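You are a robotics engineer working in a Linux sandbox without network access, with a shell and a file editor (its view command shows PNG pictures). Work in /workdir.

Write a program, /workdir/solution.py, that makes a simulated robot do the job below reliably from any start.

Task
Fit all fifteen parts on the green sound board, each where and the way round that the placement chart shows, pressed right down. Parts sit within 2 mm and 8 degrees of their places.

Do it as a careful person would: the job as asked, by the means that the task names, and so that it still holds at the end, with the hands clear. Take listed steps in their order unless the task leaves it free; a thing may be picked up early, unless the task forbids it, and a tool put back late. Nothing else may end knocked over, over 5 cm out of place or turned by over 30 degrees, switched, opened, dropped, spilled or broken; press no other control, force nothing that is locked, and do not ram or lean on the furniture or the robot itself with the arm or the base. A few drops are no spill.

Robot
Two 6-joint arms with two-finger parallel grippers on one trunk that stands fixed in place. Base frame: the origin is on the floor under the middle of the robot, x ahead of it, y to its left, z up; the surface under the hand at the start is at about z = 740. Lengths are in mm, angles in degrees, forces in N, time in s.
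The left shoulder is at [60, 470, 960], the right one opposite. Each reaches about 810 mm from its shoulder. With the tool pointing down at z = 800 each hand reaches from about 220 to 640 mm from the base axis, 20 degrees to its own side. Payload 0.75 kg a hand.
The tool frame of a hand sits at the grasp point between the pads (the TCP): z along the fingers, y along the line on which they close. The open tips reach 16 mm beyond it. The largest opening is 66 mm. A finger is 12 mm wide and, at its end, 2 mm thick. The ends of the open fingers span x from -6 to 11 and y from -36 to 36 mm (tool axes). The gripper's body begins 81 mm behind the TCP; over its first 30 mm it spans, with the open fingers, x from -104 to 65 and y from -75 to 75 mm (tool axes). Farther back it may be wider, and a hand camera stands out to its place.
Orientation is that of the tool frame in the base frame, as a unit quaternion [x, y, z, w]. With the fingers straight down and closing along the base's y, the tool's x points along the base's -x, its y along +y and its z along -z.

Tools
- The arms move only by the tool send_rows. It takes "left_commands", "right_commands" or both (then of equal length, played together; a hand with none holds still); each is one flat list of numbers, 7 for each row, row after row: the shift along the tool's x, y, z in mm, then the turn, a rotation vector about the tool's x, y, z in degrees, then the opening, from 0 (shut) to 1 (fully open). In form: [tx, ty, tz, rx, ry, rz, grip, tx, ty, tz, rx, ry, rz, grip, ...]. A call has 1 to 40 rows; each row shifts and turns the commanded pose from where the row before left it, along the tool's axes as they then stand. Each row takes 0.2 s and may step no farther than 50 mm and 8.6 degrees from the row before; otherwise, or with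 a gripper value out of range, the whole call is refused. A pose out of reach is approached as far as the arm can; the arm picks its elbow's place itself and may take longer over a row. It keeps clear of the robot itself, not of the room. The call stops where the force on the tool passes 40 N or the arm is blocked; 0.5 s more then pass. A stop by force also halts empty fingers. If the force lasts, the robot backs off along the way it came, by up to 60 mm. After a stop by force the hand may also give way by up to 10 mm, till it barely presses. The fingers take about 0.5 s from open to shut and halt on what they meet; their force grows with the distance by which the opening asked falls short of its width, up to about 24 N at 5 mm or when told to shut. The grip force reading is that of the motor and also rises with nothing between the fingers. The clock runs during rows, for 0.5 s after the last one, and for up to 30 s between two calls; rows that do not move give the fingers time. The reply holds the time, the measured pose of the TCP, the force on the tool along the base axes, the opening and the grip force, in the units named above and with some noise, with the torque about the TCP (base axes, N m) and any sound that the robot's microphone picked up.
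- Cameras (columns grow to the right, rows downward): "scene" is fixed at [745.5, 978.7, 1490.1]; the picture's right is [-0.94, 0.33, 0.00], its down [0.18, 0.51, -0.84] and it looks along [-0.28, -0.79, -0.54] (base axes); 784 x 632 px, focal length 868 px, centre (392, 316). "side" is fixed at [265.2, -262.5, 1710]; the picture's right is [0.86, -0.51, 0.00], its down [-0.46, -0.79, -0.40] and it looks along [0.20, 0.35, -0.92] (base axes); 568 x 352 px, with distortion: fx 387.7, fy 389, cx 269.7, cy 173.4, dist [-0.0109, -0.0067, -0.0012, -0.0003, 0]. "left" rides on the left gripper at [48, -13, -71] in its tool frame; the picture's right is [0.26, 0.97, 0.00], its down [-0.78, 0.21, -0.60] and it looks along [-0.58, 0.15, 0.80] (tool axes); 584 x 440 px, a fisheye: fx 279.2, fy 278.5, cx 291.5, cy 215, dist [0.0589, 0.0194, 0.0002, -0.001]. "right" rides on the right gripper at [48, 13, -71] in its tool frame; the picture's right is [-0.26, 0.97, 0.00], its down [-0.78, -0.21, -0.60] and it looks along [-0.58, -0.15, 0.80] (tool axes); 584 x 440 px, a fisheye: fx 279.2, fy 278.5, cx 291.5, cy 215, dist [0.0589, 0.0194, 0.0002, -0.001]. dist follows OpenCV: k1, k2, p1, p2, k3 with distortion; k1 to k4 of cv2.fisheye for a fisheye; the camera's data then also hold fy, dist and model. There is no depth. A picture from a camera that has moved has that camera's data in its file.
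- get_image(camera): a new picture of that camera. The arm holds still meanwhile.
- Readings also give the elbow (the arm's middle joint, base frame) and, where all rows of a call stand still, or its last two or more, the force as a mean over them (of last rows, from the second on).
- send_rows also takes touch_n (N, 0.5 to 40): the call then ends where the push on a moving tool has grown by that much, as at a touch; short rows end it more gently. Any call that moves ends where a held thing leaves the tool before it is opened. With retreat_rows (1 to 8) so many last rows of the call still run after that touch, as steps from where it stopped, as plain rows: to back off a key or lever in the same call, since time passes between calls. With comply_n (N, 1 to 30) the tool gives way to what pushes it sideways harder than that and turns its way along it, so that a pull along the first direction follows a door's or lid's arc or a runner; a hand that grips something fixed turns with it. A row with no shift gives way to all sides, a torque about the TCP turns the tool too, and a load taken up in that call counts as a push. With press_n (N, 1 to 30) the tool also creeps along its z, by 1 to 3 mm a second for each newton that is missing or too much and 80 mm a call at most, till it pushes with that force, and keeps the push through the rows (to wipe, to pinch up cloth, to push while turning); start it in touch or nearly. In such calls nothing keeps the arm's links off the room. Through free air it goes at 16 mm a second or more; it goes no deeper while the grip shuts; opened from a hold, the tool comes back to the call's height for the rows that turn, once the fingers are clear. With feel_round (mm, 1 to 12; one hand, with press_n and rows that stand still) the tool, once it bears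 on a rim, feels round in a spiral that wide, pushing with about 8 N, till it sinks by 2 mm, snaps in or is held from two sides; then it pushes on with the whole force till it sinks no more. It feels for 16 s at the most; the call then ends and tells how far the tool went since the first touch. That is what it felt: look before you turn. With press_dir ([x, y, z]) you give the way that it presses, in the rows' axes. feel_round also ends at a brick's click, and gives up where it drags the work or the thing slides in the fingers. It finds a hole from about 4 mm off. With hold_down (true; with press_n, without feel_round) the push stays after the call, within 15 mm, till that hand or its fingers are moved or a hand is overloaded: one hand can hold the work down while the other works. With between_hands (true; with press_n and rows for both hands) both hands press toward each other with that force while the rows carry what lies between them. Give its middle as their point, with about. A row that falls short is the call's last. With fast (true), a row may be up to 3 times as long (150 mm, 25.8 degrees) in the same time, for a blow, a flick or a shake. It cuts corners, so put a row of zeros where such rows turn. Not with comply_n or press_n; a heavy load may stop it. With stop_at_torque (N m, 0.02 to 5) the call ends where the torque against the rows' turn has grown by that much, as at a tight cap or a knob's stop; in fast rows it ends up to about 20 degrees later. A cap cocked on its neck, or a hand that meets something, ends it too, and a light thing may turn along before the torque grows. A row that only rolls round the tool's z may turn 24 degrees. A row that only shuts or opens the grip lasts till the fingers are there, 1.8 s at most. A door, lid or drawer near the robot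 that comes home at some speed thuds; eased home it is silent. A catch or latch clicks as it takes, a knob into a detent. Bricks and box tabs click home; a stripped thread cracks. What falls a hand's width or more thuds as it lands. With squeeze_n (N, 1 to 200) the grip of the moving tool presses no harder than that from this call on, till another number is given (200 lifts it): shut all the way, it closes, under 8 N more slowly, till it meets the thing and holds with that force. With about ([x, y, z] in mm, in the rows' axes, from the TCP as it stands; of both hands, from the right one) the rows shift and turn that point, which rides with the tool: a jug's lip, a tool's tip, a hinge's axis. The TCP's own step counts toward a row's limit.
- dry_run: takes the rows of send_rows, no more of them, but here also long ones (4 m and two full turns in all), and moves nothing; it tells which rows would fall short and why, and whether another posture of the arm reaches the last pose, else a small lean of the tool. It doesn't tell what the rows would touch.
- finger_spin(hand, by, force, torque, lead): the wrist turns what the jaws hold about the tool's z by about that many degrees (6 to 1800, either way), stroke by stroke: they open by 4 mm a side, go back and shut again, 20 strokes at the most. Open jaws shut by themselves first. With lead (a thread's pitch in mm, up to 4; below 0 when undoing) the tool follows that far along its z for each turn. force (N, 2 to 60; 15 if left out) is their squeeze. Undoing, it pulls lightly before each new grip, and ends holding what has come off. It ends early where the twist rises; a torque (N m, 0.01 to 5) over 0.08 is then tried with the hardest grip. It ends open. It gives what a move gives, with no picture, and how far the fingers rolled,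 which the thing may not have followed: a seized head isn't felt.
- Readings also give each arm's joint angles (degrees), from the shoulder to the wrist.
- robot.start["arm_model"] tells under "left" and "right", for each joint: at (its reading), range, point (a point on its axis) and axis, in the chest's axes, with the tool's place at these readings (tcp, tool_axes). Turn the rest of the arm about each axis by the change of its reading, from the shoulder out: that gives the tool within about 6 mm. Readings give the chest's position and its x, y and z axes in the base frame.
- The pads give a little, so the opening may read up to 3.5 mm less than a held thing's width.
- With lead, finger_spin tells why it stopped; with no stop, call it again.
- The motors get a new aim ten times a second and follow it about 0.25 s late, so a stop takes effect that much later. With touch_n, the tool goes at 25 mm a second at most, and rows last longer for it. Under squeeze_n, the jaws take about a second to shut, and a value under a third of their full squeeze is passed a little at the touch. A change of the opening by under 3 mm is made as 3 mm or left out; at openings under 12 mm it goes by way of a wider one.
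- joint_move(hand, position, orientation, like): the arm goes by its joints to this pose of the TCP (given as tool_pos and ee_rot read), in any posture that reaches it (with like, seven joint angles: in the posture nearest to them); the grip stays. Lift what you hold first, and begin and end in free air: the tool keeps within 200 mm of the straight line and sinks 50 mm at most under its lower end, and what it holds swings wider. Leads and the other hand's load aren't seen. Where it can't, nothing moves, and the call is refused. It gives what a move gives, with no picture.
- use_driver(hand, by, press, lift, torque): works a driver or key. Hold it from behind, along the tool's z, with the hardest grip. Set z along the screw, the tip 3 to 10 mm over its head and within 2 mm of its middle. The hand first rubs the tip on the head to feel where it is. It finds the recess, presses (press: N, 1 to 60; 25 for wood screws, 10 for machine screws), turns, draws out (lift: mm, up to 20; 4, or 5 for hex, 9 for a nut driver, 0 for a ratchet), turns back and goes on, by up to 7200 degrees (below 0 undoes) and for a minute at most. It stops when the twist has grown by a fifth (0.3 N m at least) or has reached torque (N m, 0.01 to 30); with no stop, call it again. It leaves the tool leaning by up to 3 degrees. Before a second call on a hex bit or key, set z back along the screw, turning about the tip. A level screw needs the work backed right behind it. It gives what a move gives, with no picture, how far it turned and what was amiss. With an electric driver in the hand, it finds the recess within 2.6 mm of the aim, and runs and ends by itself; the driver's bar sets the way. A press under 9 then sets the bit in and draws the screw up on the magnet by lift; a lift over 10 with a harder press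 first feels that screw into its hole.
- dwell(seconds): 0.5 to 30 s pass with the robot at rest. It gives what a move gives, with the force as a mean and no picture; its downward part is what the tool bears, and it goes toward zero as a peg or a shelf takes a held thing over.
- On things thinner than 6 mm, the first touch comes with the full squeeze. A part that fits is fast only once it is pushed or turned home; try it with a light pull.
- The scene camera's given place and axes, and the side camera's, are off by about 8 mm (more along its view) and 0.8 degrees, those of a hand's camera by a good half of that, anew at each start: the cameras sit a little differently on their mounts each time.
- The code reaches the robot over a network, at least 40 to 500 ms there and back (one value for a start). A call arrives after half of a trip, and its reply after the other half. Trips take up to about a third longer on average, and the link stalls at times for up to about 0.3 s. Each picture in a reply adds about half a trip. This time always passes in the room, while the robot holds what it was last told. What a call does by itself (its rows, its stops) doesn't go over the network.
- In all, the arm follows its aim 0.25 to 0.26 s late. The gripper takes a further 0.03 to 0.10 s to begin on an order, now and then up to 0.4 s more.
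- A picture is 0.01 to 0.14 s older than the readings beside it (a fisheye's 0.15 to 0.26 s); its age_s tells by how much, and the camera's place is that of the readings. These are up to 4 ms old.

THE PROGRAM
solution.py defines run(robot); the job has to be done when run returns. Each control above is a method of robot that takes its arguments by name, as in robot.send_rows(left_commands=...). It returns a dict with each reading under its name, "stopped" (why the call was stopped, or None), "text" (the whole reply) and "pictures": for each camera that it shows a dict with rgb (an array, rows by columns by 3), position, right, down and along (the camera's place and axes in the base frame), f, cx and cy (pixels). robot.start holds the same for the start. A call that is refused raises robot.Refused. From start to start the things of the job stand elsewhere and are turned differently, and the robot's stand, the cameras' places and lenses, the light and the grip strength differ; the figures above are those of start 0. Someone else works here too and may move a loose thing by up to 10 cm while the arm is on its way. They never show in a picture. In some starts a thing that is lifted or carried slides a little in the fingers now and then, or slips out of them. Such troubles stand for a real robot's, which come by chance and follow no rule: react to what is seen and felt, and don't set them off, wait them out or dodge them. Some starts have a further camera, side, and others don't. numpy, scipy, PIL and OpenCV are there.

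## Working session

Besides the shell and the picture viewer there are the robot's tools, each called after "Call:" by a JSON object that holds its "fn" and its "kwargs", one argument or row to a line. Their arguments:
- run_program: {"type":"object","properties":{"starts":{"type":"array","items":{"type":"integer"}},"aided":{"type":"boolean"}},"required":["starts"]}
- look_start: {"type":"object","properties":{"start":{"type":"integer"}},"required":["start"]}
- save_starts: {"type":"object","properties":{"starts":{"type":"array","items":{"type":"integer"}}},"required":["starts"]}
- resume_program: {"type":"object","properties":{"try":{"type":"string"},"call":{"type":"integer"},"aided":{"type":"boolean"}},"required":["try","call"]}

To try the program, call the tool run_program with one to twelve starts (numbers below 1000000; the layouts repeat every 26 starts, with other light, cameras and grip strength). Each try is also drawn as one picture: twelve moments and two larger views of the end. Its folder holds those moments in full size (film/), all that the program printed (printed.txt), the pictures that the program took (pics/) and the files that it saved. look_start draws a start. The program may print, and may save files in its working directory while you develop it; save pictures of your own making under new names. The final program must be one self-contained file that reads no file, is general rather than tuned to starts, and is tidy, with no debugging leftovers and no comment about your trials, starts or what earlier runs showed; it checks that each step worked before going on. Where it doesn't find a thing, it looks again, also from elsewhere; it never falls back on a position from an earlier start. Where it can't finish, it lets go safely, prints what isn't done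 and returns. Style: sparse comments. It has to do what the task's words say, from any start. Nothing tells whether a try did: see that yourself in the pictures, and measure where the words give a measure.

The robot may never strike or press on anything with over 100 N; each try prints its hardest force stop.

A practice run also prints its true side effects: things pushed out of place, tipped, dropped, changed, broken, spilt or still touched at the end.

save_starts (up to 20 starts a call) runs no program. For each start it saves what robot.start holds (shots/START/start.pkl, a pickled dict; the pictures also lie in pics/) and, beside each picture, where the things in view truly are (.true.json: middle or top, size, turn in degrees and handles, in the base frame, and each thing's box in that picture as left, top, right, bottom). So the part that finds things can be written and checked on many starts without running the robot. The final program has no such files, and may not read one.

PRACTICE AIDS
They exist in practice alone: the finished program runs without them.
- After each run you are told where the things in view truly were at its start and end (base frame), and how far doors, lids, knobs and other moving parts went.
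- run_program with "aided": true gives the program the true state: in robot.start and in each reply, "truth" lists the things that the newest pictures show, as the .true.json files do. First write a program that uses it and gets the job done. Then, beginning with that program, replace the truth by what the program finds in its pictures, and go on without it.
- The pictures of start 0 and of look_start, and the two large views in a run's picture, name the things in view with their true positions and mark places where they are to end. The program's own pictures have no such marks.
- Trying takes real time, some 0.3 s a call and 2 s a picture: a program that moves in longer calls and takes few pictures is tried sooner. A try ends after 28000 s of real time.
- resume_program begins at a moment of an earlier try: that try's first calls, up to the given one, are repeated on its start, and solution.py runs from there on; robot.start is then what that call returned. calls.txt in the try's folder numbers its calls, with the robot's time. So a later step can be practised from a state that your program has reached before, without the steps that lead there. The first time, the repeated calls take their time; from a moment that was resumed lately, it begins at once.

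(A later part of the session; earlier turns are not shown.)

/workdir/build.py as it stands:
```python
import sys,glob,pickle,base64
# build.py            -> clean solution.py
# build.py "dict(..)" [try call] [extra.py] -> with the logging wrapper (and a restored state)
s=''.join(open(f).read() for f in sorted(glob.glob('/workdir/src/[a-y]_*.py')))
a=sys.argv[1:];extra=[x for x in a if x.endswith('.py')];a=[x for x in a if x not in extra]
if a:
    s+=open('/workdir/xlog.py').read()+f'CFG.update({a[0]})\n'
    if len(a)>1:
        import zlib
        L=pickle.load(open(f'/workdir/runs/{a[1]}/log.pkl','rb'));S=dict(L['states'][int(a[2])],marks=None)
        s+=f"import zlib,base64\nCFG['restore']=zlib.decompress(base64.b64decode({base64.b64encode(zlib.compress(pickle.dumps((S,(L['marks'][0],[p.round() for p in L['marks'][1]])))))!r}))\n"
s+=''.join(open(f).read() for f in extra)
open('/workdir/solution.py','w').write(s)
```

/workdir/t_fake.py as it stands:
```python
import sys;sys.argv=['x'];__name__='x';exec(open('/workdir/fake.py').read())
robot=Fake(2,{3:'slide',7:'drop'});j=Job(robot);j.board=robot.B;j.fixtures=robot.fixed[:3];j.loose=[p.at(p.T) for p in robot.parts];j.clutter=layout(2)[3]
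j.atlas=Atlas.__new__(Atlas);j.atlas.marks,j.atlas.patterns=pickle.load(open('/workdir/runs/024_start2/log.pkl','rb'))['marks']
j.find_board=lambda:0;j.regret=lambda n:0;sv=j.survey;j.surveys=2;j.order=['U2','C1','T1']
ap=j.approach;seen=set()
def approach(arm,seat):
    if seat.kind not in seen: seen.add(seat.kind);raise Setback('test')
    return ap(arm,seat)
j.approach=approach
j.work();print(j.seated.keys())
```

```bash
cd /workdir && export OMP_NUM_THREADS=1 && python build.py "dict(steps=70,setbacks=12,verbose=1,minutes=135)" && cat xlog.py && timeout 400 python t_fake.py 2>&1 | tail -15
```

```text
# ---- development wrapper
import pickle, time, traceback, os
class Stop(BaseException): pass
LOG = dict(views=[], events=[], states={}, moves=[])
CFG = dict(steps=99, setbacks=8, restore=None, minutes=100)
ST = dict(n=0, t=0, truth=[], t0=time.time(), job=None, steps=0, setbacks=0, pictures=None)
np.set_printoptions(precision=1, suppress=True, linewidth=200)
_print = print
def say(*a):
    with open('log.txt', 'a') as f: _print(f"[{ST['n']} {(time.time() - ST['t0']) / 60:.0f}m]", *a, file=f)
def print(*a): say('!!', *a)
def plain(t): return t and (t.kind, t.T.copy())
def ev(kind, **k): LOG['events'].append(dict(k, what=kind, n=ST['n'], t=ST['t']))
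class Spy:
    def __init__(s, r): s.r, s.start, s.Refused = r, r.start, r.Refused
    def send_rows(s, **k):
        ST['n'] += 1; r = s.r.send_rows(**k); ST['t'] = r['time_s']; h = list(k)[0][:-9]
        LOG['moves'].append((ST['n'], h, r['time_s'], r[h + '_tool_pos'], r[h + '_contact_force'], r[h + '_width'], r['stopped'], [l for l in r['text'].split('\n') if 'heard' in l]))
        if 'heard' in r['text'] and 'snap' not in r['text']: say('heard', LOG['moves'][-1][-1])
        return r
    def get_image(s, **k):
        ST['n'] += 1; r = s.r.get_image(**k); ST['truth'] = r.get('truth', []); return r
def wrap_(cls, name, after=None, before=None):
    f = getattr(cls, name) if cls else globals()[name]
    def g(*a, **k):
        if before: before(*a, **k)
        r = f(*a, **k)
        if after: after(r, *a, **k)
        return r
    setattr(cls, name, g) if cls else globals().__setitem__(name, g)
def face(t):
    u = t.T[2, :3]; return f'tilt {np.degrees(np.arccos(np.clip(u[2], -1, 1))):.0f} roll {heading(-u):.0f} yaw {heading(t.T[:3, 2] if abs(u[2]) < .8 else t.T[:3, 0]):.0f}'
def state(j):
    return dict(n=ST['n'], board=j.board, marks=(j.atlas.marks, j.atlas.patterns) if not LOG['states'] else None, clutter=j.clutter[::2, ::2].astype(np.float16), order=list(j.order), surveys=j.surveys,
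                lists={k: [plain(t) for t in getattr(j, k)] for k in ('fixtures', 'loose', 'unknown')}, seated={k: plain(t) for k, t in j.seated.items()},
                arms=[dict(x=a.cal.x, q=a.q, aim=a.aim, slack=a.slack, opening=a.opening, camera_bias=a.camera_bias, width=a.width) for a in j.arms])
def thing_(p): return Thing(p[0], dict(PARTS, holder=HOLDER, pad=PAD, unknown=LUMP)[p[0]], p[1])
def restore(j, S, marks):
    j.board, j.order, j.surveys = S['board'], S['order'], max(S['surveys'], 2); j.atlas = Atlas.__new__(Atlas); j.atlas.marks, j.atlas.patterns = marks
    j.clutter = S['clutter'].astype(np.float32).repeat(2, 0).repeat(2, 1)[:-1, :-1]
    for k, l in S['lists'].items(): setattr(j, k, [thing_(p) for p in l])
    j.seated = {k: thing_(p) for k, p in S['seated'].items()}
    for a, d in zip(j.arms, S['arms']): d = dict(d); a.cal.set(d.pop('x')); a.__dict__.update(d)
def on_look(v, arm):
    LOG['views'].append(dict(n=ST['n'], hand=arm.hand, T=v.T, q=arm.q.copy(), width=arm.width, truth=ST['truth'], tools={a.hand: a.pose for a in ST['job'].arms},
                             widths={a.hand: a.width for a in ST['job'].arms}, held={a.hand: plain(a.held) for a in ST['job'].arms}, things=[plain(t) for t in ST['job'].things()]))
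wrap_(Arm, 'look', on_look)
wrap_(Bench, '__init__', before=lambda s, r: ST.update(job=s))
wrap_(Bench, 'calibrate', lambda r, s, arm, *a: say('cal', arm.hand, len(r[1]), len(arm.cal.sightings), r[0][:2, 3], abs(arm.cal.misses(r[0])).max(0).round(2).tolist() if r[1] else ''))
wrap_(None, 'recognise', lambda r, *a: ST.update(rec=(int(r[1]), int(r[2]), r[3].kind, len(a[2]))))
wrap_(None, 'match', lambda r, *a: ST.setdefault('m', []).append(round(float(r), 1)))
def on_inspect(r, s, place, kinds):
    ev('inspect', place=place, part=plain(r))
    if not r or ST['steps'] or ST['rec'][1] < 600 and r.kind not in ROUND & EITHER_WAY: say('inspect', (place - s.board[:3, 3]).round(), r and (r.kind, face(r)), ST.get('rec'), ST.get('m', [])[-3:])
wrap_(Bench, 'inspect', on_inspect, lambda *a: ST.update(rec=None))
wrap_(Bench, 'survey', lambda r, s: say('survey', dict(s.missing()), len(s.fixtures), [(t.centre - s.board[:3, 3])[:2].round().tolist() for t in s.unknown]))
def on_step(s, name, step, part):
    if ST['steps'] >= CFG['steps'] or time.time() - ST['t0'] > 60 * CFG['minutes']: raise Stop
    ST['steps'] += 1; LOG['states'][ST['n']] = state(s); T = part.T @ step.grasp
    ev('step', name=name, part=plain(part), grasp=step.grasp, goal=step.goal, hand=step.arm.hand, last=step.last, opening=step.opening, release=step.release)
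    say(name, 'FIT' if step.last else 'via', step.arm.hand, f'cost {step.cost:.1f} lean {np.degrees(np.arccos(-T[2, 2])):.0f} open {step.opening:.0f} at', (part.centre - s.board[:3, 3]).round(), face(part))
wrap_(Job, 'carry_out', before=on_step)
wrap_(Job, 'pick', lambda r, s, part, step: (ev('picked', origin=r, part=plain(part), held=plain(step.arm.held), width=step.arm.width), CFG.get('verbose') and say(' picked', 'width', step.arm.width, round(np.ptp(step.arm.held.hull[:, 1]), 1), 'off', gap(r, part.T @ step.grasp))))
def on_hold(r, held, shots):
    ev('hold', before=plain(held), after=plain(r), shots=len(shots)); d = np.r_[r.centre - held.centre, gap(r.T, held.T)[3:]]
    if CFG.get('verbose') or abs(d[:3]).max() > 2 or abs(d[3:]).max() > 6: say(' show', d)
wrap_(None, 'fit_held', on_hold)
wrap_(Job, 'confirm', lambda r, s, part, step: (ev('confirm', ok=r, before=ST['was'], after=plain(part)), (CFG.get('verbose') or not r) and say(' confirm', r, gap(part.T, ST['was'][1]), ST['m'][0])), lambda s, part, step: ST.update(was=plain(part), m=[]))
wrap_(Atlas, 'correct', lambda r, s, v: (ev('atlas', before=v.T, after=r.T), CFG.get('verbose') and say(' atlas', gap(r.T, v.T))))
def on_lower(r, arm, point, target):
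    ev('lower', left=r, miss=apply(arm.pose, point) - target)
    if r > .8 or CFG.get('verbose') or norm((apply(arm.pose, point) - target)[:2]) > 1: say(' lower', apply(arm.pose, point) - target)
wrap_(Arm, 'lower', on_lower)
_push = Arm.push
def push_(arm, point, target, forces, enough=lambda f, d: False):
    out = []
    def spy(f, d): out.append((apply(arm.pose, point) - target).round(1).tolist()); return enough(f, d)
    q2 = arm.q[1]; r = _push(arm, point, target, forces, spy); ev('push', out=out, snapped=arm.snapped)
    say(' push', 'SNAP' if arm.snapped else 'no', ' '.join(f'{-o[2]:.1f}' for o in out), f'> {r:.1f} xy', out and out[-1][:2], f'q2 {q2:.0f}'); return r
Arm.push = push_
wrap_(Job, 'standing', lambda r, s, name, views: (ev('standing', name=name, height=r), (r is None or abs(r) > .6) and say(' standing', name, r and round(r, 1))))
def on_recover(s):
    ST['setbacks'] += 1
    if ST['setbacks'] > CFG['setbacks']: raise Stop
wrap_(Job, 'recover', before=on_recover)
_run = run
def run(robot):
    if CFG['restore']:
        S, marks = pickle.loads(CFG['restore']); ST['n'] = S['n']; robot.start.setdefault('pictures', {})
        for h in SIDE: robot.start['pictures'].setdefault(h, dict(position=[0, 0, 0]))
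        survey, regret = Bench.survey, Job.regret
        Bench.find_board = lambda s: restore(s, S, marks)
        Job.rank = lambda s: 0
    if CFG.get('first'): Job.rank = lambda s: s.order.sort(key=lambda n: (CFG['first'] + [n]).index(n))
    try: _run(Spy(robot))
    except Stop: say('stopped early')
    except Exception: print(traceback.format_exc()[-900:])
    finally:
        j = ST['job']; say('end; seated', len(j.seated)); _print('seated', len(j.seated), 'steps', ST['steps'], 'setbacks', ST['setbacks'], f"{(time.time() - ST['t0']) / 60:.0f} min")
        if j.atlas: LOG['marks'] = (j.atlas.marks, j.atlas.patterns); LOG['states'][ST['n']] = state(j); LOG['cal'] = {a.hand: a.cal.x for a in j.arms}
        pickle.dump(LOG, open('log.pkl', 'wb'))
carry_out ('C1', 'left', np.float64(0.0), True) 17s sim 311 calls 136 pics 21
   [fake] snap large cap [38.2 38.2 -1.6] -2 2.3
carry_out ('C1', 'left', np.float64(0.0), True) 12s sim 368 calls 162 pics 26
the right arm stopped: lost
inspect (array([328.,  60., 746.]), ('transformer', np.float64(0.7))) 11s sim 438 calls 186 pics 38
survey ({}, 0) 24s sim 438 calls 186 pics 38
carry_out ('T1', 'left', np.float64(2.5), False) 1s sim 477 calls 206 pics 39
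test: laying it aside
carry_out ('T1', 'right', np.float64(0.5), True) 7s sim 544 calls 232 pics 43
   [fake] snap transformer [ 37.8 -33.9   0.4] 0 3.0
carry_out ('T1', 'right', np.float64(0.7), True) 6s sim 604 calls 258 pics 48
survey ({}, 3) 14s sim 634 calls 267 pics 56
survey ({}, 0) 12s sim 666 calls 277 pics 64
check_board True 8s sim 688 calls 282 pics 68
dict_keys(['U2', 'C1', 'T1'])
```

Call:
{"fn": "run_program", "kwargs": {
  "starts": [35,36,38,44,46,28,32],
  "aided": true
}}

```text
start 35: the program ran to its end; ended at 4617 s after 1685 calls; force stops 0; side effects: none; picture: runs/033_start35/film.png
truly, at the start (base frame, mm): buzzer middle [485.0, 136.0, 749.0], turned 47.0 degrees; power jack middle [727.0, -270.0, 745.0], turned 6.0 degrees; relay middle [377.0, 10.0, 748.0], turned 45.0 degrees; terminal block middle [537.0, 161.0, 746.0], turned 140.0 degrees; terminal block middle [451.0, -216.0, 746.0], turned 81.0 degrees; film capacitor middle [440.0, -26.0, 744.0], turned 100.0 degrees; choke coil middle [570.0, -444.0, 747.0], turned -26.0 degrees; volume control middle [578.0, 0.0, 748.0], turned 147.0 degrees; audio transformer middle [633.0, -423.0, 749.0], turned -97.0 degrees; small capacitor middle [587.0, -240.0, 746.0], turned 95.0 degrees; small capacitor middle [417.0, -344.0, 746.0], turned -62.0 degrees; voice module middle [638.0, -335.0, 762.0], turned -90.0 degrees; large capacitor middle [434.0, -166.0, 749.0], turned -9.0 degrees; large capacitor middle [695.0, -385.0, 749.0], turned -84.0 degrees; amplifier module middle [385.0, -66.0, 747.0], turned 30.0 degrees; white parts tray middle [572.0, -310.0, 746.0], turned -90.0 degrees
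truly, at the end (base frame, mm): buzzer middle [557.0, -152.0, 762.0], turned 21.0 degrees; power jack middle [524.0, -51.0, 757.0], turned -90.0 degrees; relay middle [568.0, -53.0, 758.0], turned 90.0 degrees; terminal block middle [525.0, -122.0, 758.0], turned -90.0 degrees; terminal block middle [525.0, -87.0, 759.0], turned -90.0 degrees; film capacitor middle [530.0, -155.0, 758.0], turned 90.0 degrees; choke coil middle [568.0, -87.0, 759.0], turned -90.0 degrees; volume control middle [530.0, -188.0, 761.0], turned 90.0 degrees; audio transformer middle [612.0, -152.0, 761.0], turned 90.0 degrees; small capacitor middle [568.0, -121.0, 761.0], turned -90.0 degrees; small capacitor middle [568.0, -187.0, 761.0], turned -90.0 degrees; voice module middle [612.0, -188.0, 764.0], turned -90.0 degrees; large capacitor middle [612.0, -84.0, 765.0], turned -90.0 degrees; large capacitor middle [612.0, -117.0, 765.0], turned -90.0 degrees; amplifier module middle [612.0, -50.0, 765.0], turned -90.0 degrees; clear key middle [506.0, 350.0, 755.0], turned -16.0 degrees
seated 14 steps 37 setbacks 3 92 min

start 36: the program ran to its end; ended at 4216 s after 1755 calls; force stops 0; side effects: none; picture: runs/033_start36/film.png
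truly, at the start (base frame, mm): buzzer middle [393.0, -17.0, 749.0], turned 73.0 degrees; power jack middle [593.0, -150.0, 745.0], turned -88.0 degrees; relay middle [356.0, 280.0, 748.0], turned 145.0 degrees; terminal block middle [644.0, 223.0, 749.0], turned 179.0 degrees; terminal block middle [658.0, -118.0, 746.0], turned -113.0 degrees; film capacitor middle [294.0, -272.0, 744.0], turned 32.0 degrees; choke coil middle [303.0, -150.0, 747.0], turned 175.0 degrees; volume control middle [461.0, 267.0, 747.0], turned -176.0 degrees; audio transformer middle [671.0, -307.0, 749.0], turned -86.0 degrees; small capacitor middle [427.0, 151.0, 746.0], turned -59.0 degrees; small capacitor middle [344.0, -72.0, 746.0], turned -122.0 degrees; voice module middle [592.0, -253.0, 762.0], turned -91.0 degrees; large capacitor middle [337.0, 42.0, 749.0], turned -66.0 degrees; large capacitor middle [625.0, 40.0, 749.0], turned -38.0 degrees; amplifier module middle [621.0, -46.0, 747.0], turned -45.0 degrees; white parts tray middle [527.0, -227.0, 746.0], turned -91.0 degrees
truly, at the end (base frame, mm): buzzer middle [518.0, -54.0, 756.0], turned 90.0 degrees; power jack middle [474.0, 49.0, 757.0], turned -90.0 degrees; relay middle [518.0, 48.0, 758.0], turned 90.0 degrees; terminal block middle [475.0, 14.0, 758.0], turned -90.0 degrees; terminal block middle [475.0, -23.0, 758.0], turned -90.0 degrees; film capacitor middle [480.0, -55.0, 758.0], turned 90.0 degrees; choke coil middle [518.0, 13.0, 759.0], turned -90.0 degrees; volume control middle [480.0, -88.0, 761.0], turned 90.0 degrees; audio transformer middle [562.0, -52.0, 760.0], turned 90.0 degrees; small capacitor middle [518.0, -21.0, 761.0], turned -90.0 degrees; small capacitor middle [518.0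, -87.0, 761.0], turned -90.0 degrees; voice module middle [562.0, -88.0, 764.0], turned -90.0 degrees; large capacitor middle [562.0, -18.0, 766.0], turned -90.0 degrees; large capacitor middle [562.0, 19.0, 766.0], turned -90.0 degrees; amplifier module middle [562.0, 52.0, 764.0], turned -90.0 degrees; minus key middle [456.0, 400.0, 755.0], turned -109.0 degrees
seated 15 steps 47 setbacks 1 88 min

start 38: the program ran to its end; ended at 3145 s after 1312 calls; force stops 0; side effects: none; picture: runs/033_start38/film.png
truly, at the start (base frame, mm): buzzer middle [579.0, 270.0, 749.0], turned -122.0 degrees; power jack middle [387.0, -6.0, 745.0], turned 90.0 degrees; relay middle [521.0, 301.0, 748.0], turned -137.0 degrees; terminal block middle [642.0, 185.0, 746.0], turned -6.0 degrees; terminal block middle [639.0, 282.0, 746.0], turned 114.0 degrees; film capacitor middle [548.0, -317.0, 744.0], turned 157.0 degrees; choke coil middle [404.0, -241.0, 747.0], turned 15.0 degrees; volume control middle [459.0, 294.0, 747.0], turned -146.0 degrees; audio transformer middle [383.0, -105.0, 749.0], turned -175.0 degrees; small capacitor middle [403.0, 108.0, 746.0], turned -45.0 degrees; small capacitor middle [432.0, 56.0, 746.0], turned 71.0 degrees; voice module middle [597.0, -226.0, 762.0], turned -88.0 degrees; large capacitor middle [637.0, 92.0, 749.0], turned -5.0 degrees; large capacitor middle [647.0, -322.0, 749.0], turned -123.0 degrees; amplifier module middle [617.0, 10.0, 748.0], turned 140.0 degrees; minus key middle [456.0, 400.0, 755.0], turned -109.0 degrees
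truly, at the end (base frame, mm): buzzer middle [518.0, -53.0, 759.0], turned 90.0 degrees; power jack middle [474.0, 49.0, 757.0], turned -90.0 degrees; relay middle [518.0, 48.0, 758.0], turned 90.0 degrees; terminal block middle [475.0, -22.0, 758.0], turned -90.0 degrees; terminal block middle [475.0, 13.0, 758.0], turned -90.0 degrees; film capacitor middle [480.0, -56.0, 758.0], turned 90.0 degrees; choke coil middle [518.0, 14.0, 759.0], turned 90.0 degrees; volume control middle [480.0, -88.0, 761.0], turned 90.0 degrees; audio transformer middle [562.0, -52.0, 760.0], turned 90.0 degrees; small capacitor middle [518.0, -88.0, 761.0], turned -90.0 degrees; small capacitor middle [518.0, -21.0, 761.0], turned -90.0 degrees; voice module middle [562.0, -88.0, 764.0], turned -90.0 degrees; large capacitor middle [562.0, -18.0, 766.0], turned -90.0 degrees; large capacitor middle [560.0, 22.0, 767.0], turned -91.0 degrees; amplifier module middle [617.0, 10.0, 748.0], turned 140.0 degrees; clear key middle [456.0, 450.0, 755.0], turned -16.0 degrees
seated 14 steps 34 setbacks 1 66 min

start 44: the program ran to its end; ended at 3751 s after 1436 calls; force stops 0; side effects: none; picture: runs/033_start44/film.png
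truly, at the start (base frame, mm): buzzer middle [365.0, 11.0, 749.0], turned -167.0 degrees; power jack middle [403.0, -60.0, 745.0], turned 66.0 degrees; relay middle [576.0, 275.0, 748.0], turned -30.0 degrees; terminal block middle [438.0, 303.0, 746.0], turned 62.0 degrees; terminal block middle [384.0, 169.0, 746.0], turned 64.0 degrees; film capacitor middle [587.0, -139.0, 744.0], turned -166.0 degrees; choke coil middle [706.0, -225.0, 747.0], turned -120.0 degrees; volume control middle [262.0, 157.0, 747.0], turned -92.0 degrees; audio transformer middle [647.0, -311.0, 749.0], turned 125.0 degrees; small capacitor middle [395.0, -106.0, 746.0], turned -180.0 degrees; small capacitor middle [472.0, -135.0, 746.0], turned 4.0 degrees; voice module middle [588.0, -235.0, 762.0], turned -90.0 degrees; large capacitor middle [614.0, -57.0, 749.0], turned 0.0 degrees; large capacitor middle [307.0, -41.0, 749.0], turned -77.0 degrees; amplifier module middle [507.0, -319.0, 747.0], turned -44.0 degrees; white parts tray middle [522.0, -210.0, 746.0], turned -90.0 degrees
truly, at the end (base frame, mm): buzzer middle [518.0, -54.0, 756.0], turned 90.0 degrees; power jack middle [474.0, 49.0, 757.0], turned -90.0 degrees; relay middle [518.0, 48.0, 758.0], turned 90.0 degrees; terminal block middle [475.0, -22.0, 758.0], turned -90.0 degrees; terminal block middle [475.0, 14.0, 758.0], turned -90.0 degrees; film capacitor middle [480.0, -55.0, 758.0], turned 90.0 degrees; choke coil middle [518.0, 13.0, 759.0], turned -90.0 degrees; volume control middle [480.0, -88.0, 761.0], turned 90.0 degrees; audio transformer middle [562.0, -52.0, 761.0], turned 90.0 degrees; small capacitor middle [518.0, -20.0, 761.0], turned -90.0 degrees; small capacitor middle [518.0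, -87.0, 761.0], turned -90.0 degrees; voice module middle [562.0, -88.0, 764.0], turned -90.0 degrees; large capacitor middle [562.0, -17.0, 765.0], turned -90.0 degrees; large capacitor middle [562.0, 16.0, 766.0], turned -90.0 degrees; amplifier module middle [562.0, 52.0, 764.0], turned -90.0 degrees; clear key middle [456.0, 450.0, 755.0], turned -16.0 degrees
seated 15 steps 43 setbacks 1 75 min

start 46: the program ran to its end; ended at 3703 s after 1709 calls; force stops 0; side effects: none; picture: runs/033_start46/film.png
truly, at the start (base frame, mm): buzzer middle [640.0, -119.0, 749.0], turned -121.0 degrees; power jack middle [644.0, -290.0, 745.0], turned -19.0 degrees; relay middle [351.0, -96.0, 748.0], turned -155.0 degrees; terminal block middle [494.0, 166.0, 746.0], turned 102.0 degrees; terminal block middle [283.0, -17.0, 746.0], turned -116.0 degrees; film capacitor middle [423.0, -215.0, 744.0], turned -21.0 degrees; choke coil middle [531.0, -241.0, 747.0], turned -41.0 degrees; volume control middle [367.0, -159.0, 747.0], turned 157.0 degrees; audio transformer middle [503.0, -427.0, 749.0], turned -22.0 degrees; small capacitor middle [372.0, 128.0, 746.0], turned -76.0 degrees; small capacitor middle [651.0, -81.0, 746.0], turned 168.0 degrees; voice module middle [588.0, -335.0, 762.0], turned -90.0 degrees; large capacitor middle [376.0, -22.0, 749.0], turned 60.0 degrees; large capacitor middle [658.0, -183.0, 749.0], turned -111.0 degrees; amplifier module middle [346.0, -241.0, 747.0], turned -111.0 degrees; minus key middle [456.0, 300.0, 755.0], turned -109.0 degrees
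truly, at the end (base frame, mm): buzzer middle [518.0, -155.0, 756.0], turned -90.0 degrees; power jack middle [474.0, -51.0, 757.0], turned -90.0 degrees; relay middle [518.0, -53.0, 758.0], turned 90.0 degrees; terminal block middle [475.0, -86.0, 758.0], turned -90.0 degrees; terminal block middle [475.0, -122.0, 758.0], turned -90.0 degrees; film capacitor middle [480.0, -156.0, 758.0], turned 90.0 degrees; choke coil middle [518.0, -88.0, 759.0], turned -90.0 degrees; volume control middle [480.0, -188.0, 762.0], turned 90.0 degrees; audio transformer middle [562.0, -153.0, 761.0], turned 90.0 degrees; small capacitor middle [518.0, -120.0, 761.0], turned -90.0 degrees; small capacitor middle [518.0, -188.0, 761.0], turned -90.0 degrees; voice module middle [562.0, -188.0, 764.0], turned -90.0 degrees; large capacitor middle [562.0, -84.0, 765.0], turned -90.0 degrees; large capacitor middle [562.0, -118.0, 765.0], turned -90.0 degrees; amplifier module middle [562.0, -50.0, 765.0], turned -90.0 degrees; clear key middle [456.0, 350.0, 755.0], turned -16.0 degrees
seated 15 steps 40 setbacks 2 79 min

start 28: the program ran to its end; ended at 1463 s after 499 calls; force stops 0; side effects: none; picture: runs/033_start28/film.png
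truly, at the start (base frame, mm): buzzer middle [429.0, -76.0, 748.0], turned 91.0 degrees; power jack middle [321.0, -40.0, 745.0], turned -138.0 degrees; relay middle [383.0, 216.0, 748.0], turned -83.0 degrees; terminal block middle [617.0, 286.0, 746.0], turned -168.0 degrees; terminal block middle [567.0, 314.0, 746.0], turned 68.0 degrees; film capacitor middle [340.0, -1.0, 744.0], turned 81.0 degrees; choke coil middle [621.0, -319.0, 747.0], turned 157.0 degrees; volume control middle [519.0, 256.0, 747.0], turned 25.0 degrees; audio transformer middle [499.0, -336.0, 749.0], turned 144.0 degrees; small capacitor middle [580.0, 108.0, 746.0], turned -179.0 degrees; small capacitor middle [639.0, 66.0, 746.0], turned 62.0 degrees; voice module middle [639.0, -218.0, 762.0], turned -90.0 degrees; large capacitor middle [436.0, 306.0, 749.0], turned -62.0 degrees; large capacitor middle [302.0, -204.0, 749.0], turned -30.0 degrees; amplifier module middle [424.0, -154.0, 747.0], turned 31.0 degrees; pink parts tray middle [522.0, 170.0, 746.0], turned -90.0 degrees
truly, at the end (base frame, mm): buzzer middle [518.0, -54.0, 757.0], turned -90.0 degrees; power jack middle [321.0, -40.0, 745.0], turned -138.0 degrees; relay middle [383.0, 216.0, 748.0], turned -83.0 degrees; terminal block middle [617.0, 286.0, 746.0], turned -168.0 degrees; terminal block middle [567.0, 314.0, 746.0], turned 68.0 degrees; film capacitor middle [340.0, -1.0, 744.0], turned 81.0 degrees; choke coil middle [621.0, -319.0, 747.0], turned 157.0 degrees; volume control middle [519.0, 256.0, 747.0], turned 25.0 degrees; audio transformer middle [562.0, -53.0, 760.0], turned 90.0 degrees; small capacitor middle [580.0, 108.0, 746.0], turned -179.0 degrees; small capacitor middle [639.0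, 66.0, 746.0], turned 62.0 degrees; voice module middle [639.0, -218.0, 762.0], turned -90.0 degrees; large capacitor middle [301.0, 73.0, 749.0], turned -39.0 degrees; large capacitor middle [302.0, -204.0, 749.0], turned -30.0 degrees; amplifier module middle [424.0, -154.0, 747.0], turned 31.0 degrees; white parts tray middle [573.0, -193.0, 746.0], turned -90.0 degrees
seated 2 steps 8 setbacks 13 34 min

start 32: the program ran to its end; ended at 3219 s after 1388 calls; force stops 0; side effects: none; picture: runs/033_start32/film.png
truly, at the start (base frame, mm): buzzer middle [343.0, 9.0, 749.0], turned -16.0 degrees; power jack middle [335.0, -205.0, 745.0], turned 176.0 degrees; relay middle [384.0, -32.0, 748.0], turned 169.0 degrees; terminal block middle [627.0, -110.0, 746.0], turned 140.0 degrees; terminal block middle [329.0, -29.0, 746.0], turned 5.0 degrees; film capacitor middle [457.0, -421.0, 744.0], turned 144.0 degrees; choke coil middle [599.0, -417.0, 747.0], turned 23.0 degrees; volume control middle [617.0, -212.0, 747.0], turned -169.0 degrees; audio transformer middle [393.0, -251.0, 749.0], turned -103.0 degrees; small capacitor middle [435.0, -111.0, 746.0], turned -72.0 degrees; small capacitor middle [314.0, -164.0, 746.0], turned -3.0 degrees; voice module middle [588.0, -335.0, 762.0], turned -90.0 degrees; large capacitor middle [551.0, 181.0, 749.0], turned -123.0 degrees; large capacitor middle [551.0, -415.0, 749.0], turned -94.0 degrees; amplifier module middle [392.0, -155.0, 747.0], turned 24.0 degrees; white parts tray middle [522.0, -310.0, 746.0], turned -90.0 degrees
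truly, at the end (base frame, mm): buzzer middle [518.0, -155.0, 756.0], turned -90.0 degrees; power jack middle [474.0, -51.0, 757.0], turned -90.0 degrees; relay middle [518.0, -54.0, 758.0], turned 90.0 degrees; terminal block middle [475.0, -123.0, 758.0], turned -90.0 degrees; terminal block middle [475.0, -85.0, 758.0], turned -90.0 degrees; film capacitor middle [480.0, -156.0, 758.0], turned 90.0 degrees; choke coil middle [518.0, -87.0, 759.0], turned -90.0 degrees; volume control middle [480.0, -189.0, 761.0], turned 90.0 degrees; audio transformer middle [562.0, -153.0, 761.0], turned 90.0 degrees; small capacitor middle [518.0, -188.0, 761.0], turned -90.0 degrees; small capacitor middle [518.0, -120.0, 761.0], turned -90.0 degrees; voice module middle [561.0, -188.0, 764.0], turned -90.0 degrees; large capacitor middle [562.0, -118.0, 765.0], turned -90.0 degrees; large capacitor middle [562.0, -83.0, 765.0], turned -90.0 degrees; amplifier module middle [562.0, -50.0, 764.0], turned -90.0 degrees; talking calculator middle [522.0, 500.0, 763.0], turned -90.0 degrees
seated 15 steps 38 setbacks 4 68 min
```

```bash
cd /workdir; cut -c1-210 runs/033_start28/log.txt | tail -75
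```

```text
[23 1m] cal right 9 7 [561.6 -46.1] [0.57, 1.06, 0.49, 0.14, 0.16, 0.13]
[42 3m] cal left 7 7 [561.6 -46.1] [0.2, 0.38, 0.29, 0.13, 0.13, 0.07]
[160 16m] inspect [218. 354.  -8.] None None [3.6, 4.1, 4.6]
[167 17m] inspect [-342. -432.   -8.] None None [3.6, 4.1, 4.6]
[173 17m] inspect [  84. -172.    4.] None None [3.6, 4.1, 4.6]
[179 17m] inspect [-324. -390.   -8.] None None [3.6, 4.1, 4.6]
[179 18m] survey {'film cap': 1} 3 [[-180.0, 12.0], [50.0, -174.0], [218.0, 354.0], [-342.0, -432.0], [84.0, -172.0], [196.0, 366.0], [-324.0, -390.0], [228.0, 372.0], [-342.0, -478.0], [-342.0, -400.0], [-326.
[210 20m] survey {} 3 [[-324.0, -106.0], [230.0, 376.0], [198.0, 364.0], [-204.0, -216.0], [-324.0, -392.0]]
[210 21m] BZ1 FIT right cost 0.3 lean 52 open 24 at [-94. -56.  -6.] tilt 90 roll 32 yaw -179
[219 22m] inspect [-94. -56.  -6.] ('buzzer', 'tilt 90 roll 32 yaw -179') (12703, 579, 'buzzer', 3) [4.9, 2.5, 2.7]
[219 22m]  confirm False [0. 0. 0. 0. 0. 0.] 1.1
[219 22m] BZ1 FIT right cost 0.3 lean 52 open 24 at [-94. -56.  -6.] tilt 90 roll 32 yaw -179
[221 22m]  confirm True [-0. -0.  0.  0.  0.  0.] 1.3
[230 23m]  lower [ 0.1 -1.5 -2.5]
[232 23m]  picked width 15.6 17.0 off [ 0.5 -0.8 -1.7  0.   0.5  0.2]
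[239 23m]  show [-1.1 -0.5  0.6 -0.7 -1.   0.8]
[243 24m]  atlas [-0.   0.5 -0.2  0.2  0.4  0.3]
[252 24m]  lower [1.2 1.3 0. ]
[263 24m]  push no 1.2 1.2 1.2 1.8 4.7 5.6 6.3 7.2 8.3 9.1 > 9.1 xy [-2.7, -2.5] q2 47
[274 25m]  lower [-0.1  1.7  0.4]
[282 25m]  push no -1.5 -1.2 -1.5 -1.5 -1.6 -1.6 -1.4 > -1.2 xy [-2.5, 0.4] q2 57
[283 25m] T1 via right cost 2.1 lean 0 open 29 at [ -21. -314.   -6.] tilt 90 roll -0 yaw 54
[285 25m]  confirm True [-1.5 -1.6  0.   0.   0.   0.4] 4.5
[291 25m]  lower [0.9 0.3 0. ]
[293 25m]  picked width 20.7 22.0 off [ 0.8 -0.1 -0.2 -0.2  0.7  0.2]
[308 26m]  lower [1.  1.9 0.8]
[310 26m] T1 FIT right cost 0.1 lean 45 open 29 at [-262.   61.   -6.] tilt 90 roll -0 yaw -75
[312 26m]  confirm True [ 0.   3.4  0.  -0.  -0.  -1.3] 2.3
[320 26m]  lower [-0.2 -0.2  0.3]
[322 26m]  picked width 20.7 22.0 off [ 0.1 -0.5 -0.5  0.4 -0.3  0.3]
[329 27m]  show [ 1.1  0.3 -4.   1.   1.2  0.5]
[332 27m]  atlas [-0.1 -0.1 -0.2  0.1  0.1  0.1]
[341 27m]  lower [ 0.7 -0.1  0.4]
[350 28m]  push no 0.1 0.1 0.3 0.5 0.7 0.8 0.9 1.2 > 1.2 xy [0.4, -1.9] q2 61
[354 28m]  atlas [-0.3  0.2 -0.3 -0.  -0.  -0. ]
[370 28m]  lower [ 3.9 -1.7  1.3]
[379 28m]  push no -2.0 -2.1 -1.4 -1.4 -1.4 -1.3 -1.1 -0.2 > -0.2 xy [0.5, -1.8] q2 60
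[383 28m]  atlas [-0.4 -0.2 -0.1  0.  -0.  -0. ]
[395 29m]  lower [1.3 0.3 1. ]
[400 29m]  push no -1.8 -1.9 -1.9 -2.0 > -1.8 xy [-0.2, -0.6] q2 60
[408 30m]  show [-0.9 -0.1  0.4  0.2 -7.7  0.1]
[411 30m]  atlas [-0.  -0.1 -0.1  0.   0.1  0. ]
[422 30m]  lower [0.4 1.3 0.2]
[429 30m]  push SNAP -0.7 -0.8 -0.8 1.0 2.5 > 5.7 xy [-0.1, -0.9] q2 60
[431 30m] C1 via left cost 4.0 lean 45 open 25 at [-87. 327.  -5.] tilt 90 roll 90 yaw 118
[434 31m]  confirm True [ 0.2  0.5  0.  -0.  -0.   0.3] 4.9
[444 31m]  lower [ 0.6 -0.3  0.4]
[446 31m]  picked width 16.4 18.1 off [-0.7 -1.5  0.4  0.1  0.1 -0.5]
[455 31m]  lower [-0.3  0.1 -0.1]
[457 31m] C1 via left cost 2.0 lean 38 open 27 at [-222.   96.    4.] tilt 180 roll -90 yaw 0
[465 32m] inspect [-222.   96.    4.] ('large cap', 'tilt 180 roll -12 yaw -15') (28691, 1533, 'large cap', 3) [-0.4, 4.0, 4.7]
[465 32m]  confirm False [0. 0. 0. 0. 0. 0.] -0.3
[465 32m] C1 via left cost 2.0 lean 45 open 26 at [-222.   99.    4.] tilt 180 roll -12 yaw -15
[468 33m]  confirm True [ 0.6 -0.2  0.   0.   0.   4.4] 3.6
[474 33m]  lower [ 0.3 -0.1  0.3]
[476 33m]  picked width 16.4 19.4 off [ 0.3  0.2 -0.1 -0.2  0.1  0.2]
[484 33m]  lower [ 1.7 -0.9  6.5]
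[486 33m] C1 FIT left cost 0.0 lean 52 open 26 at [-222.   93.   -3.] tilt 90 roll -27 yaw 45
[488 33m]  confirm True [ 0.7 -1.5  0.   0.   0.   5.3] 3.9
[490 34m] !! out of the left arm's reach
[499 34m] !! out of the left arm's reach
[499 34m] !! out of the left arm's reach
[499 34m] !! out of the left arm's reach
[499 34m] !! out of the left arm's reach
[499 34m] !! out of the left arm's reach
[499 34m] !! out of the left arm's reach
[499 34m] !! out of the left arm's reach
[499 34m] !! out of the left arm's reach
[499 34m] !! out of the left arm's reach
[499 34m] !! out of the left arm's reach
[499 34m] !! out of the left arm's reach
[499 34m] !! out of the left arm's reach
[499 34m] stopped early
[499 34m] end; seated 2
```

```bash
cd /workdir && cat src/h_arm.py
```

```text
# ---------------------------------------------------------------- an arm

class Setback(Exception):
    """A step did not work; the arm is where the step left it."""


class Arm:
    """Moves by joint angles, allowing for the joints' sag, play and give."""

    PLAY = np.array([.125, .85, .32, .1, .19, .13])
    SAG = np.array([0, -.45, .1, 0, 0, 0])
    STIFFNESS = np.array([43, 265, 227, 30, 37, 10.0])
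    REST = np.array([0, -10, 100, 0, 85, 0.0])

    def __init__(self, robot, hand):
        self.robot, self.hand, self.cal = robot, hand, Calibration(hand)
        self.opening, self.snapped, self.held = WIDEST, False, None
        self.read(robot.start)
        self.aim, self.slack = self.q.copy(), np.zeros(6)
        camera = fk(hand, self.q) @ nominal_mount(hand)
        self.camera_bias = np.array(robot.start["pictures"][hand]["position"]) - camera[:3, 3]

    def read(self, reply):
        h = self.hand
        T = frame(reply[h + "_tool_pos"], Rotation.from_quat(reply[h + "_ee_rot"]).as_matrix())
        self.q = self.cal.polish(np.array(reply[h + "_joint angles"])[[0, 1, 3, 4, 5, 6]], T)
        self.width = reply[h + "_width"]
        self.snapped |= "snap" in reply.get("text", "")

    @property
    def pose(self):
        return self.cal.tool(self.q)

    @property
    def parked(self):
        return abs(self.q - self.REST).max() < 8

    def rows_to(self, aim, pace):
        count = int(abs(aim - self.aim).max() / 12) + 1
        while True:
            poses = [fk(self.hand, q) for q in np.linspace(self.aim, aim, count + 1)]
            steps = [inverse(a) @ b for a, b in zip(poses, poses[1:])]
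            rows = [np.r_[s[:3, 3], turn_of(s[:3, :3]), self.opening / WIDEST] for s in steps]
            excess = max(max(norm(r[:3]) / pace, norm(r[3:6]) / 8.5) for r in rows)
            if excess <= 1:
                return rows
            count = int(count * excess) + 1

    def send(self, aims, pace=48, rest=0):
        rows = []
        for aim in aims:
            rows += self.rows_to(aim, pace)
            self.aim = aim
        rows += [np.r_[np.zeros(6), self.opening / WIDEST]] * rest
        for i in range(0, len(rows), 40):
            reply = self.robot.send_rows(**{self.hand + "_commands": np.ravel(rows[i:i + 40]).round(5).tolist()})
            self.read(reply)
            if reply["stopped"]:
                self.aim, self.slack = self.q.copy(), np.zeros(6)
                raise Setback(f"the {self.hand} arm stopped: {reply['stopped']}")

    def grip(self, opening):
        self.opening = min(opening, WIDEST)
        self.send([], rest=3)

    def follow(self, path, pace=48, rest=3):
        """Go through these joint angles, each joint led by as much as it trails now."""
        if leeway(np.array(path)).min() < -2:
            raise Setback(f"out of the {self.hand} arm's reach")
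        aims, last, lead = [], self.q, self.aim - self.q - self.slack
        for q in path:
            self.slack = np.where(abs(q - last) > .1, np.sign(q - last) * self.PLAY, self.slack)
            aims.append(q + lead + self.slack)
            last = q
        self.send(aims, pace, rest)
        if abs(self.q - last).max() < 2.5:
            self.aim = self.q + self.SAG + self.slack

    def straight(self, T, pace=12, rest=3):
        start = self.pose
        way = gap(T, start)
        shares = np.linspace(0, 1, int(norm(way[:3]) / 12) + 2)[1:]
        self.follow([self.cal.joints(nudged(start, way * share)) for share in shares], pace, rest)

    def glide(self, shift):
        """A small shift, ordered as a pure translation that also takes up the joints' play."""
        per_mm = np.linalg.solve(jacobian(self.hand, self.aim), np.eye(6)[:, :3])
        effect = self.cal.base[:3, :3] @ jacobian(self.hand, self.q + self.cal.zeros)[:3]
        order = np.zeros(3)
        for _ in range(150):
            wound = self.slack + per_mm @ order
            miss = shift - effect @ (wound - np.clip(wound, -.9 * self.PLAY, .9 * self.PLAY)
                                     - self.slack + np.clip(self.slack, -.9 * self.PLAY, .9 * self.PLAY))
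            if norm(miss) < .12:
                break
            order += .5 * miss
        aim = ik(self.hand, shifted(fk(self.hand, self.aim), order))
        if np.isnan(aim).any():
            raise Setback(f"out of the {self.hand} arm's reach")
        self.slack = np.clip(self.slack + aim - self.aim, -self.PLAY, self.PLAY)
        self.send([aim], rest=2)

    def lower(self, point, target):
        """Bring a point of the tool down on the target in ever smaller steps; the height left when it stalls."""
        lost, waits = 0, 0
        out = (target - shoulder(self.hand)) * [1, 1, 0]
        out /= norm(out)
        for _ in range(20):
            miss = target - apply(self.pose, point)
            if miss[2] > -.45 or lost > 6.5:
                break
            drop, side = max(-.42 * miss[2], .9), .65 * miss * [1, 1, 0] + .08 * out
            if miss[2] > -3.2 and norm(miss[:2]) > .6 and waits < 5:
                drop, waits = 0, waits + 1
            # The shoulder has much play, so a step inward must also sink for it not to reverse.
            drop = min(max(drop, -1.7 * side @ out), -miss[2])
            self.glide(side + out * max(-side @ out - drop / 1.7, 0) - drop * Z)
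            lost = max(lost + drop - (target - apply(self.pose, point))[2] + miss[2], 0)
        return (apply(self.pose, point) - target)[2]

    def push(self, point, target, forces, enough=lambda force, depths: False):
        """Push down with each force in turn, the point kept over the target, till a snap is heard; how deep it got."""
        start, lead, aside, depths = self.pose, self.aim - self.q, np.zeros(3), []
        self.snapped = False
        for force in forces:
            here = apply(self.pose, point)
            aside += .5 * (target - here) * [1, 1, 0]
            aside /= max(norm(aside) / 2.5, 1)
            q = self.cal.joints(shifted(start, np.r_[target[:2], here[2]] + aside - apply(start, point)))
            if np.isnan(q).any():
                break
            give = np.degrees(np.degrees(jacobian(self.hand, q)[2]) / 1000 * -force / self.STIFFNESS)
            self.send([np.minimum(q + lead + give, HIGH + 1)], rest=2)
            depths.append((target - apply(self.pose, point))[2])
            if self.snapped or enough(force, depths):
                break
        self.send([self.q + lead], rest=1)
        return max(depths, default=0)

    def look(self):
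        view = View(self.robot.get_image(camera=self.hand)["pictures"][self.hand])
        read = shifted(view.T, -self.camera_bias) @ inverse(nominal_mount(self.hand))
        self.q = self.cal.polish(self.q, read)
        view.T, view.free = self.pose @ self.cal.mount, clear_pixels(view, self.cal.mount, self.width)
        return view
```

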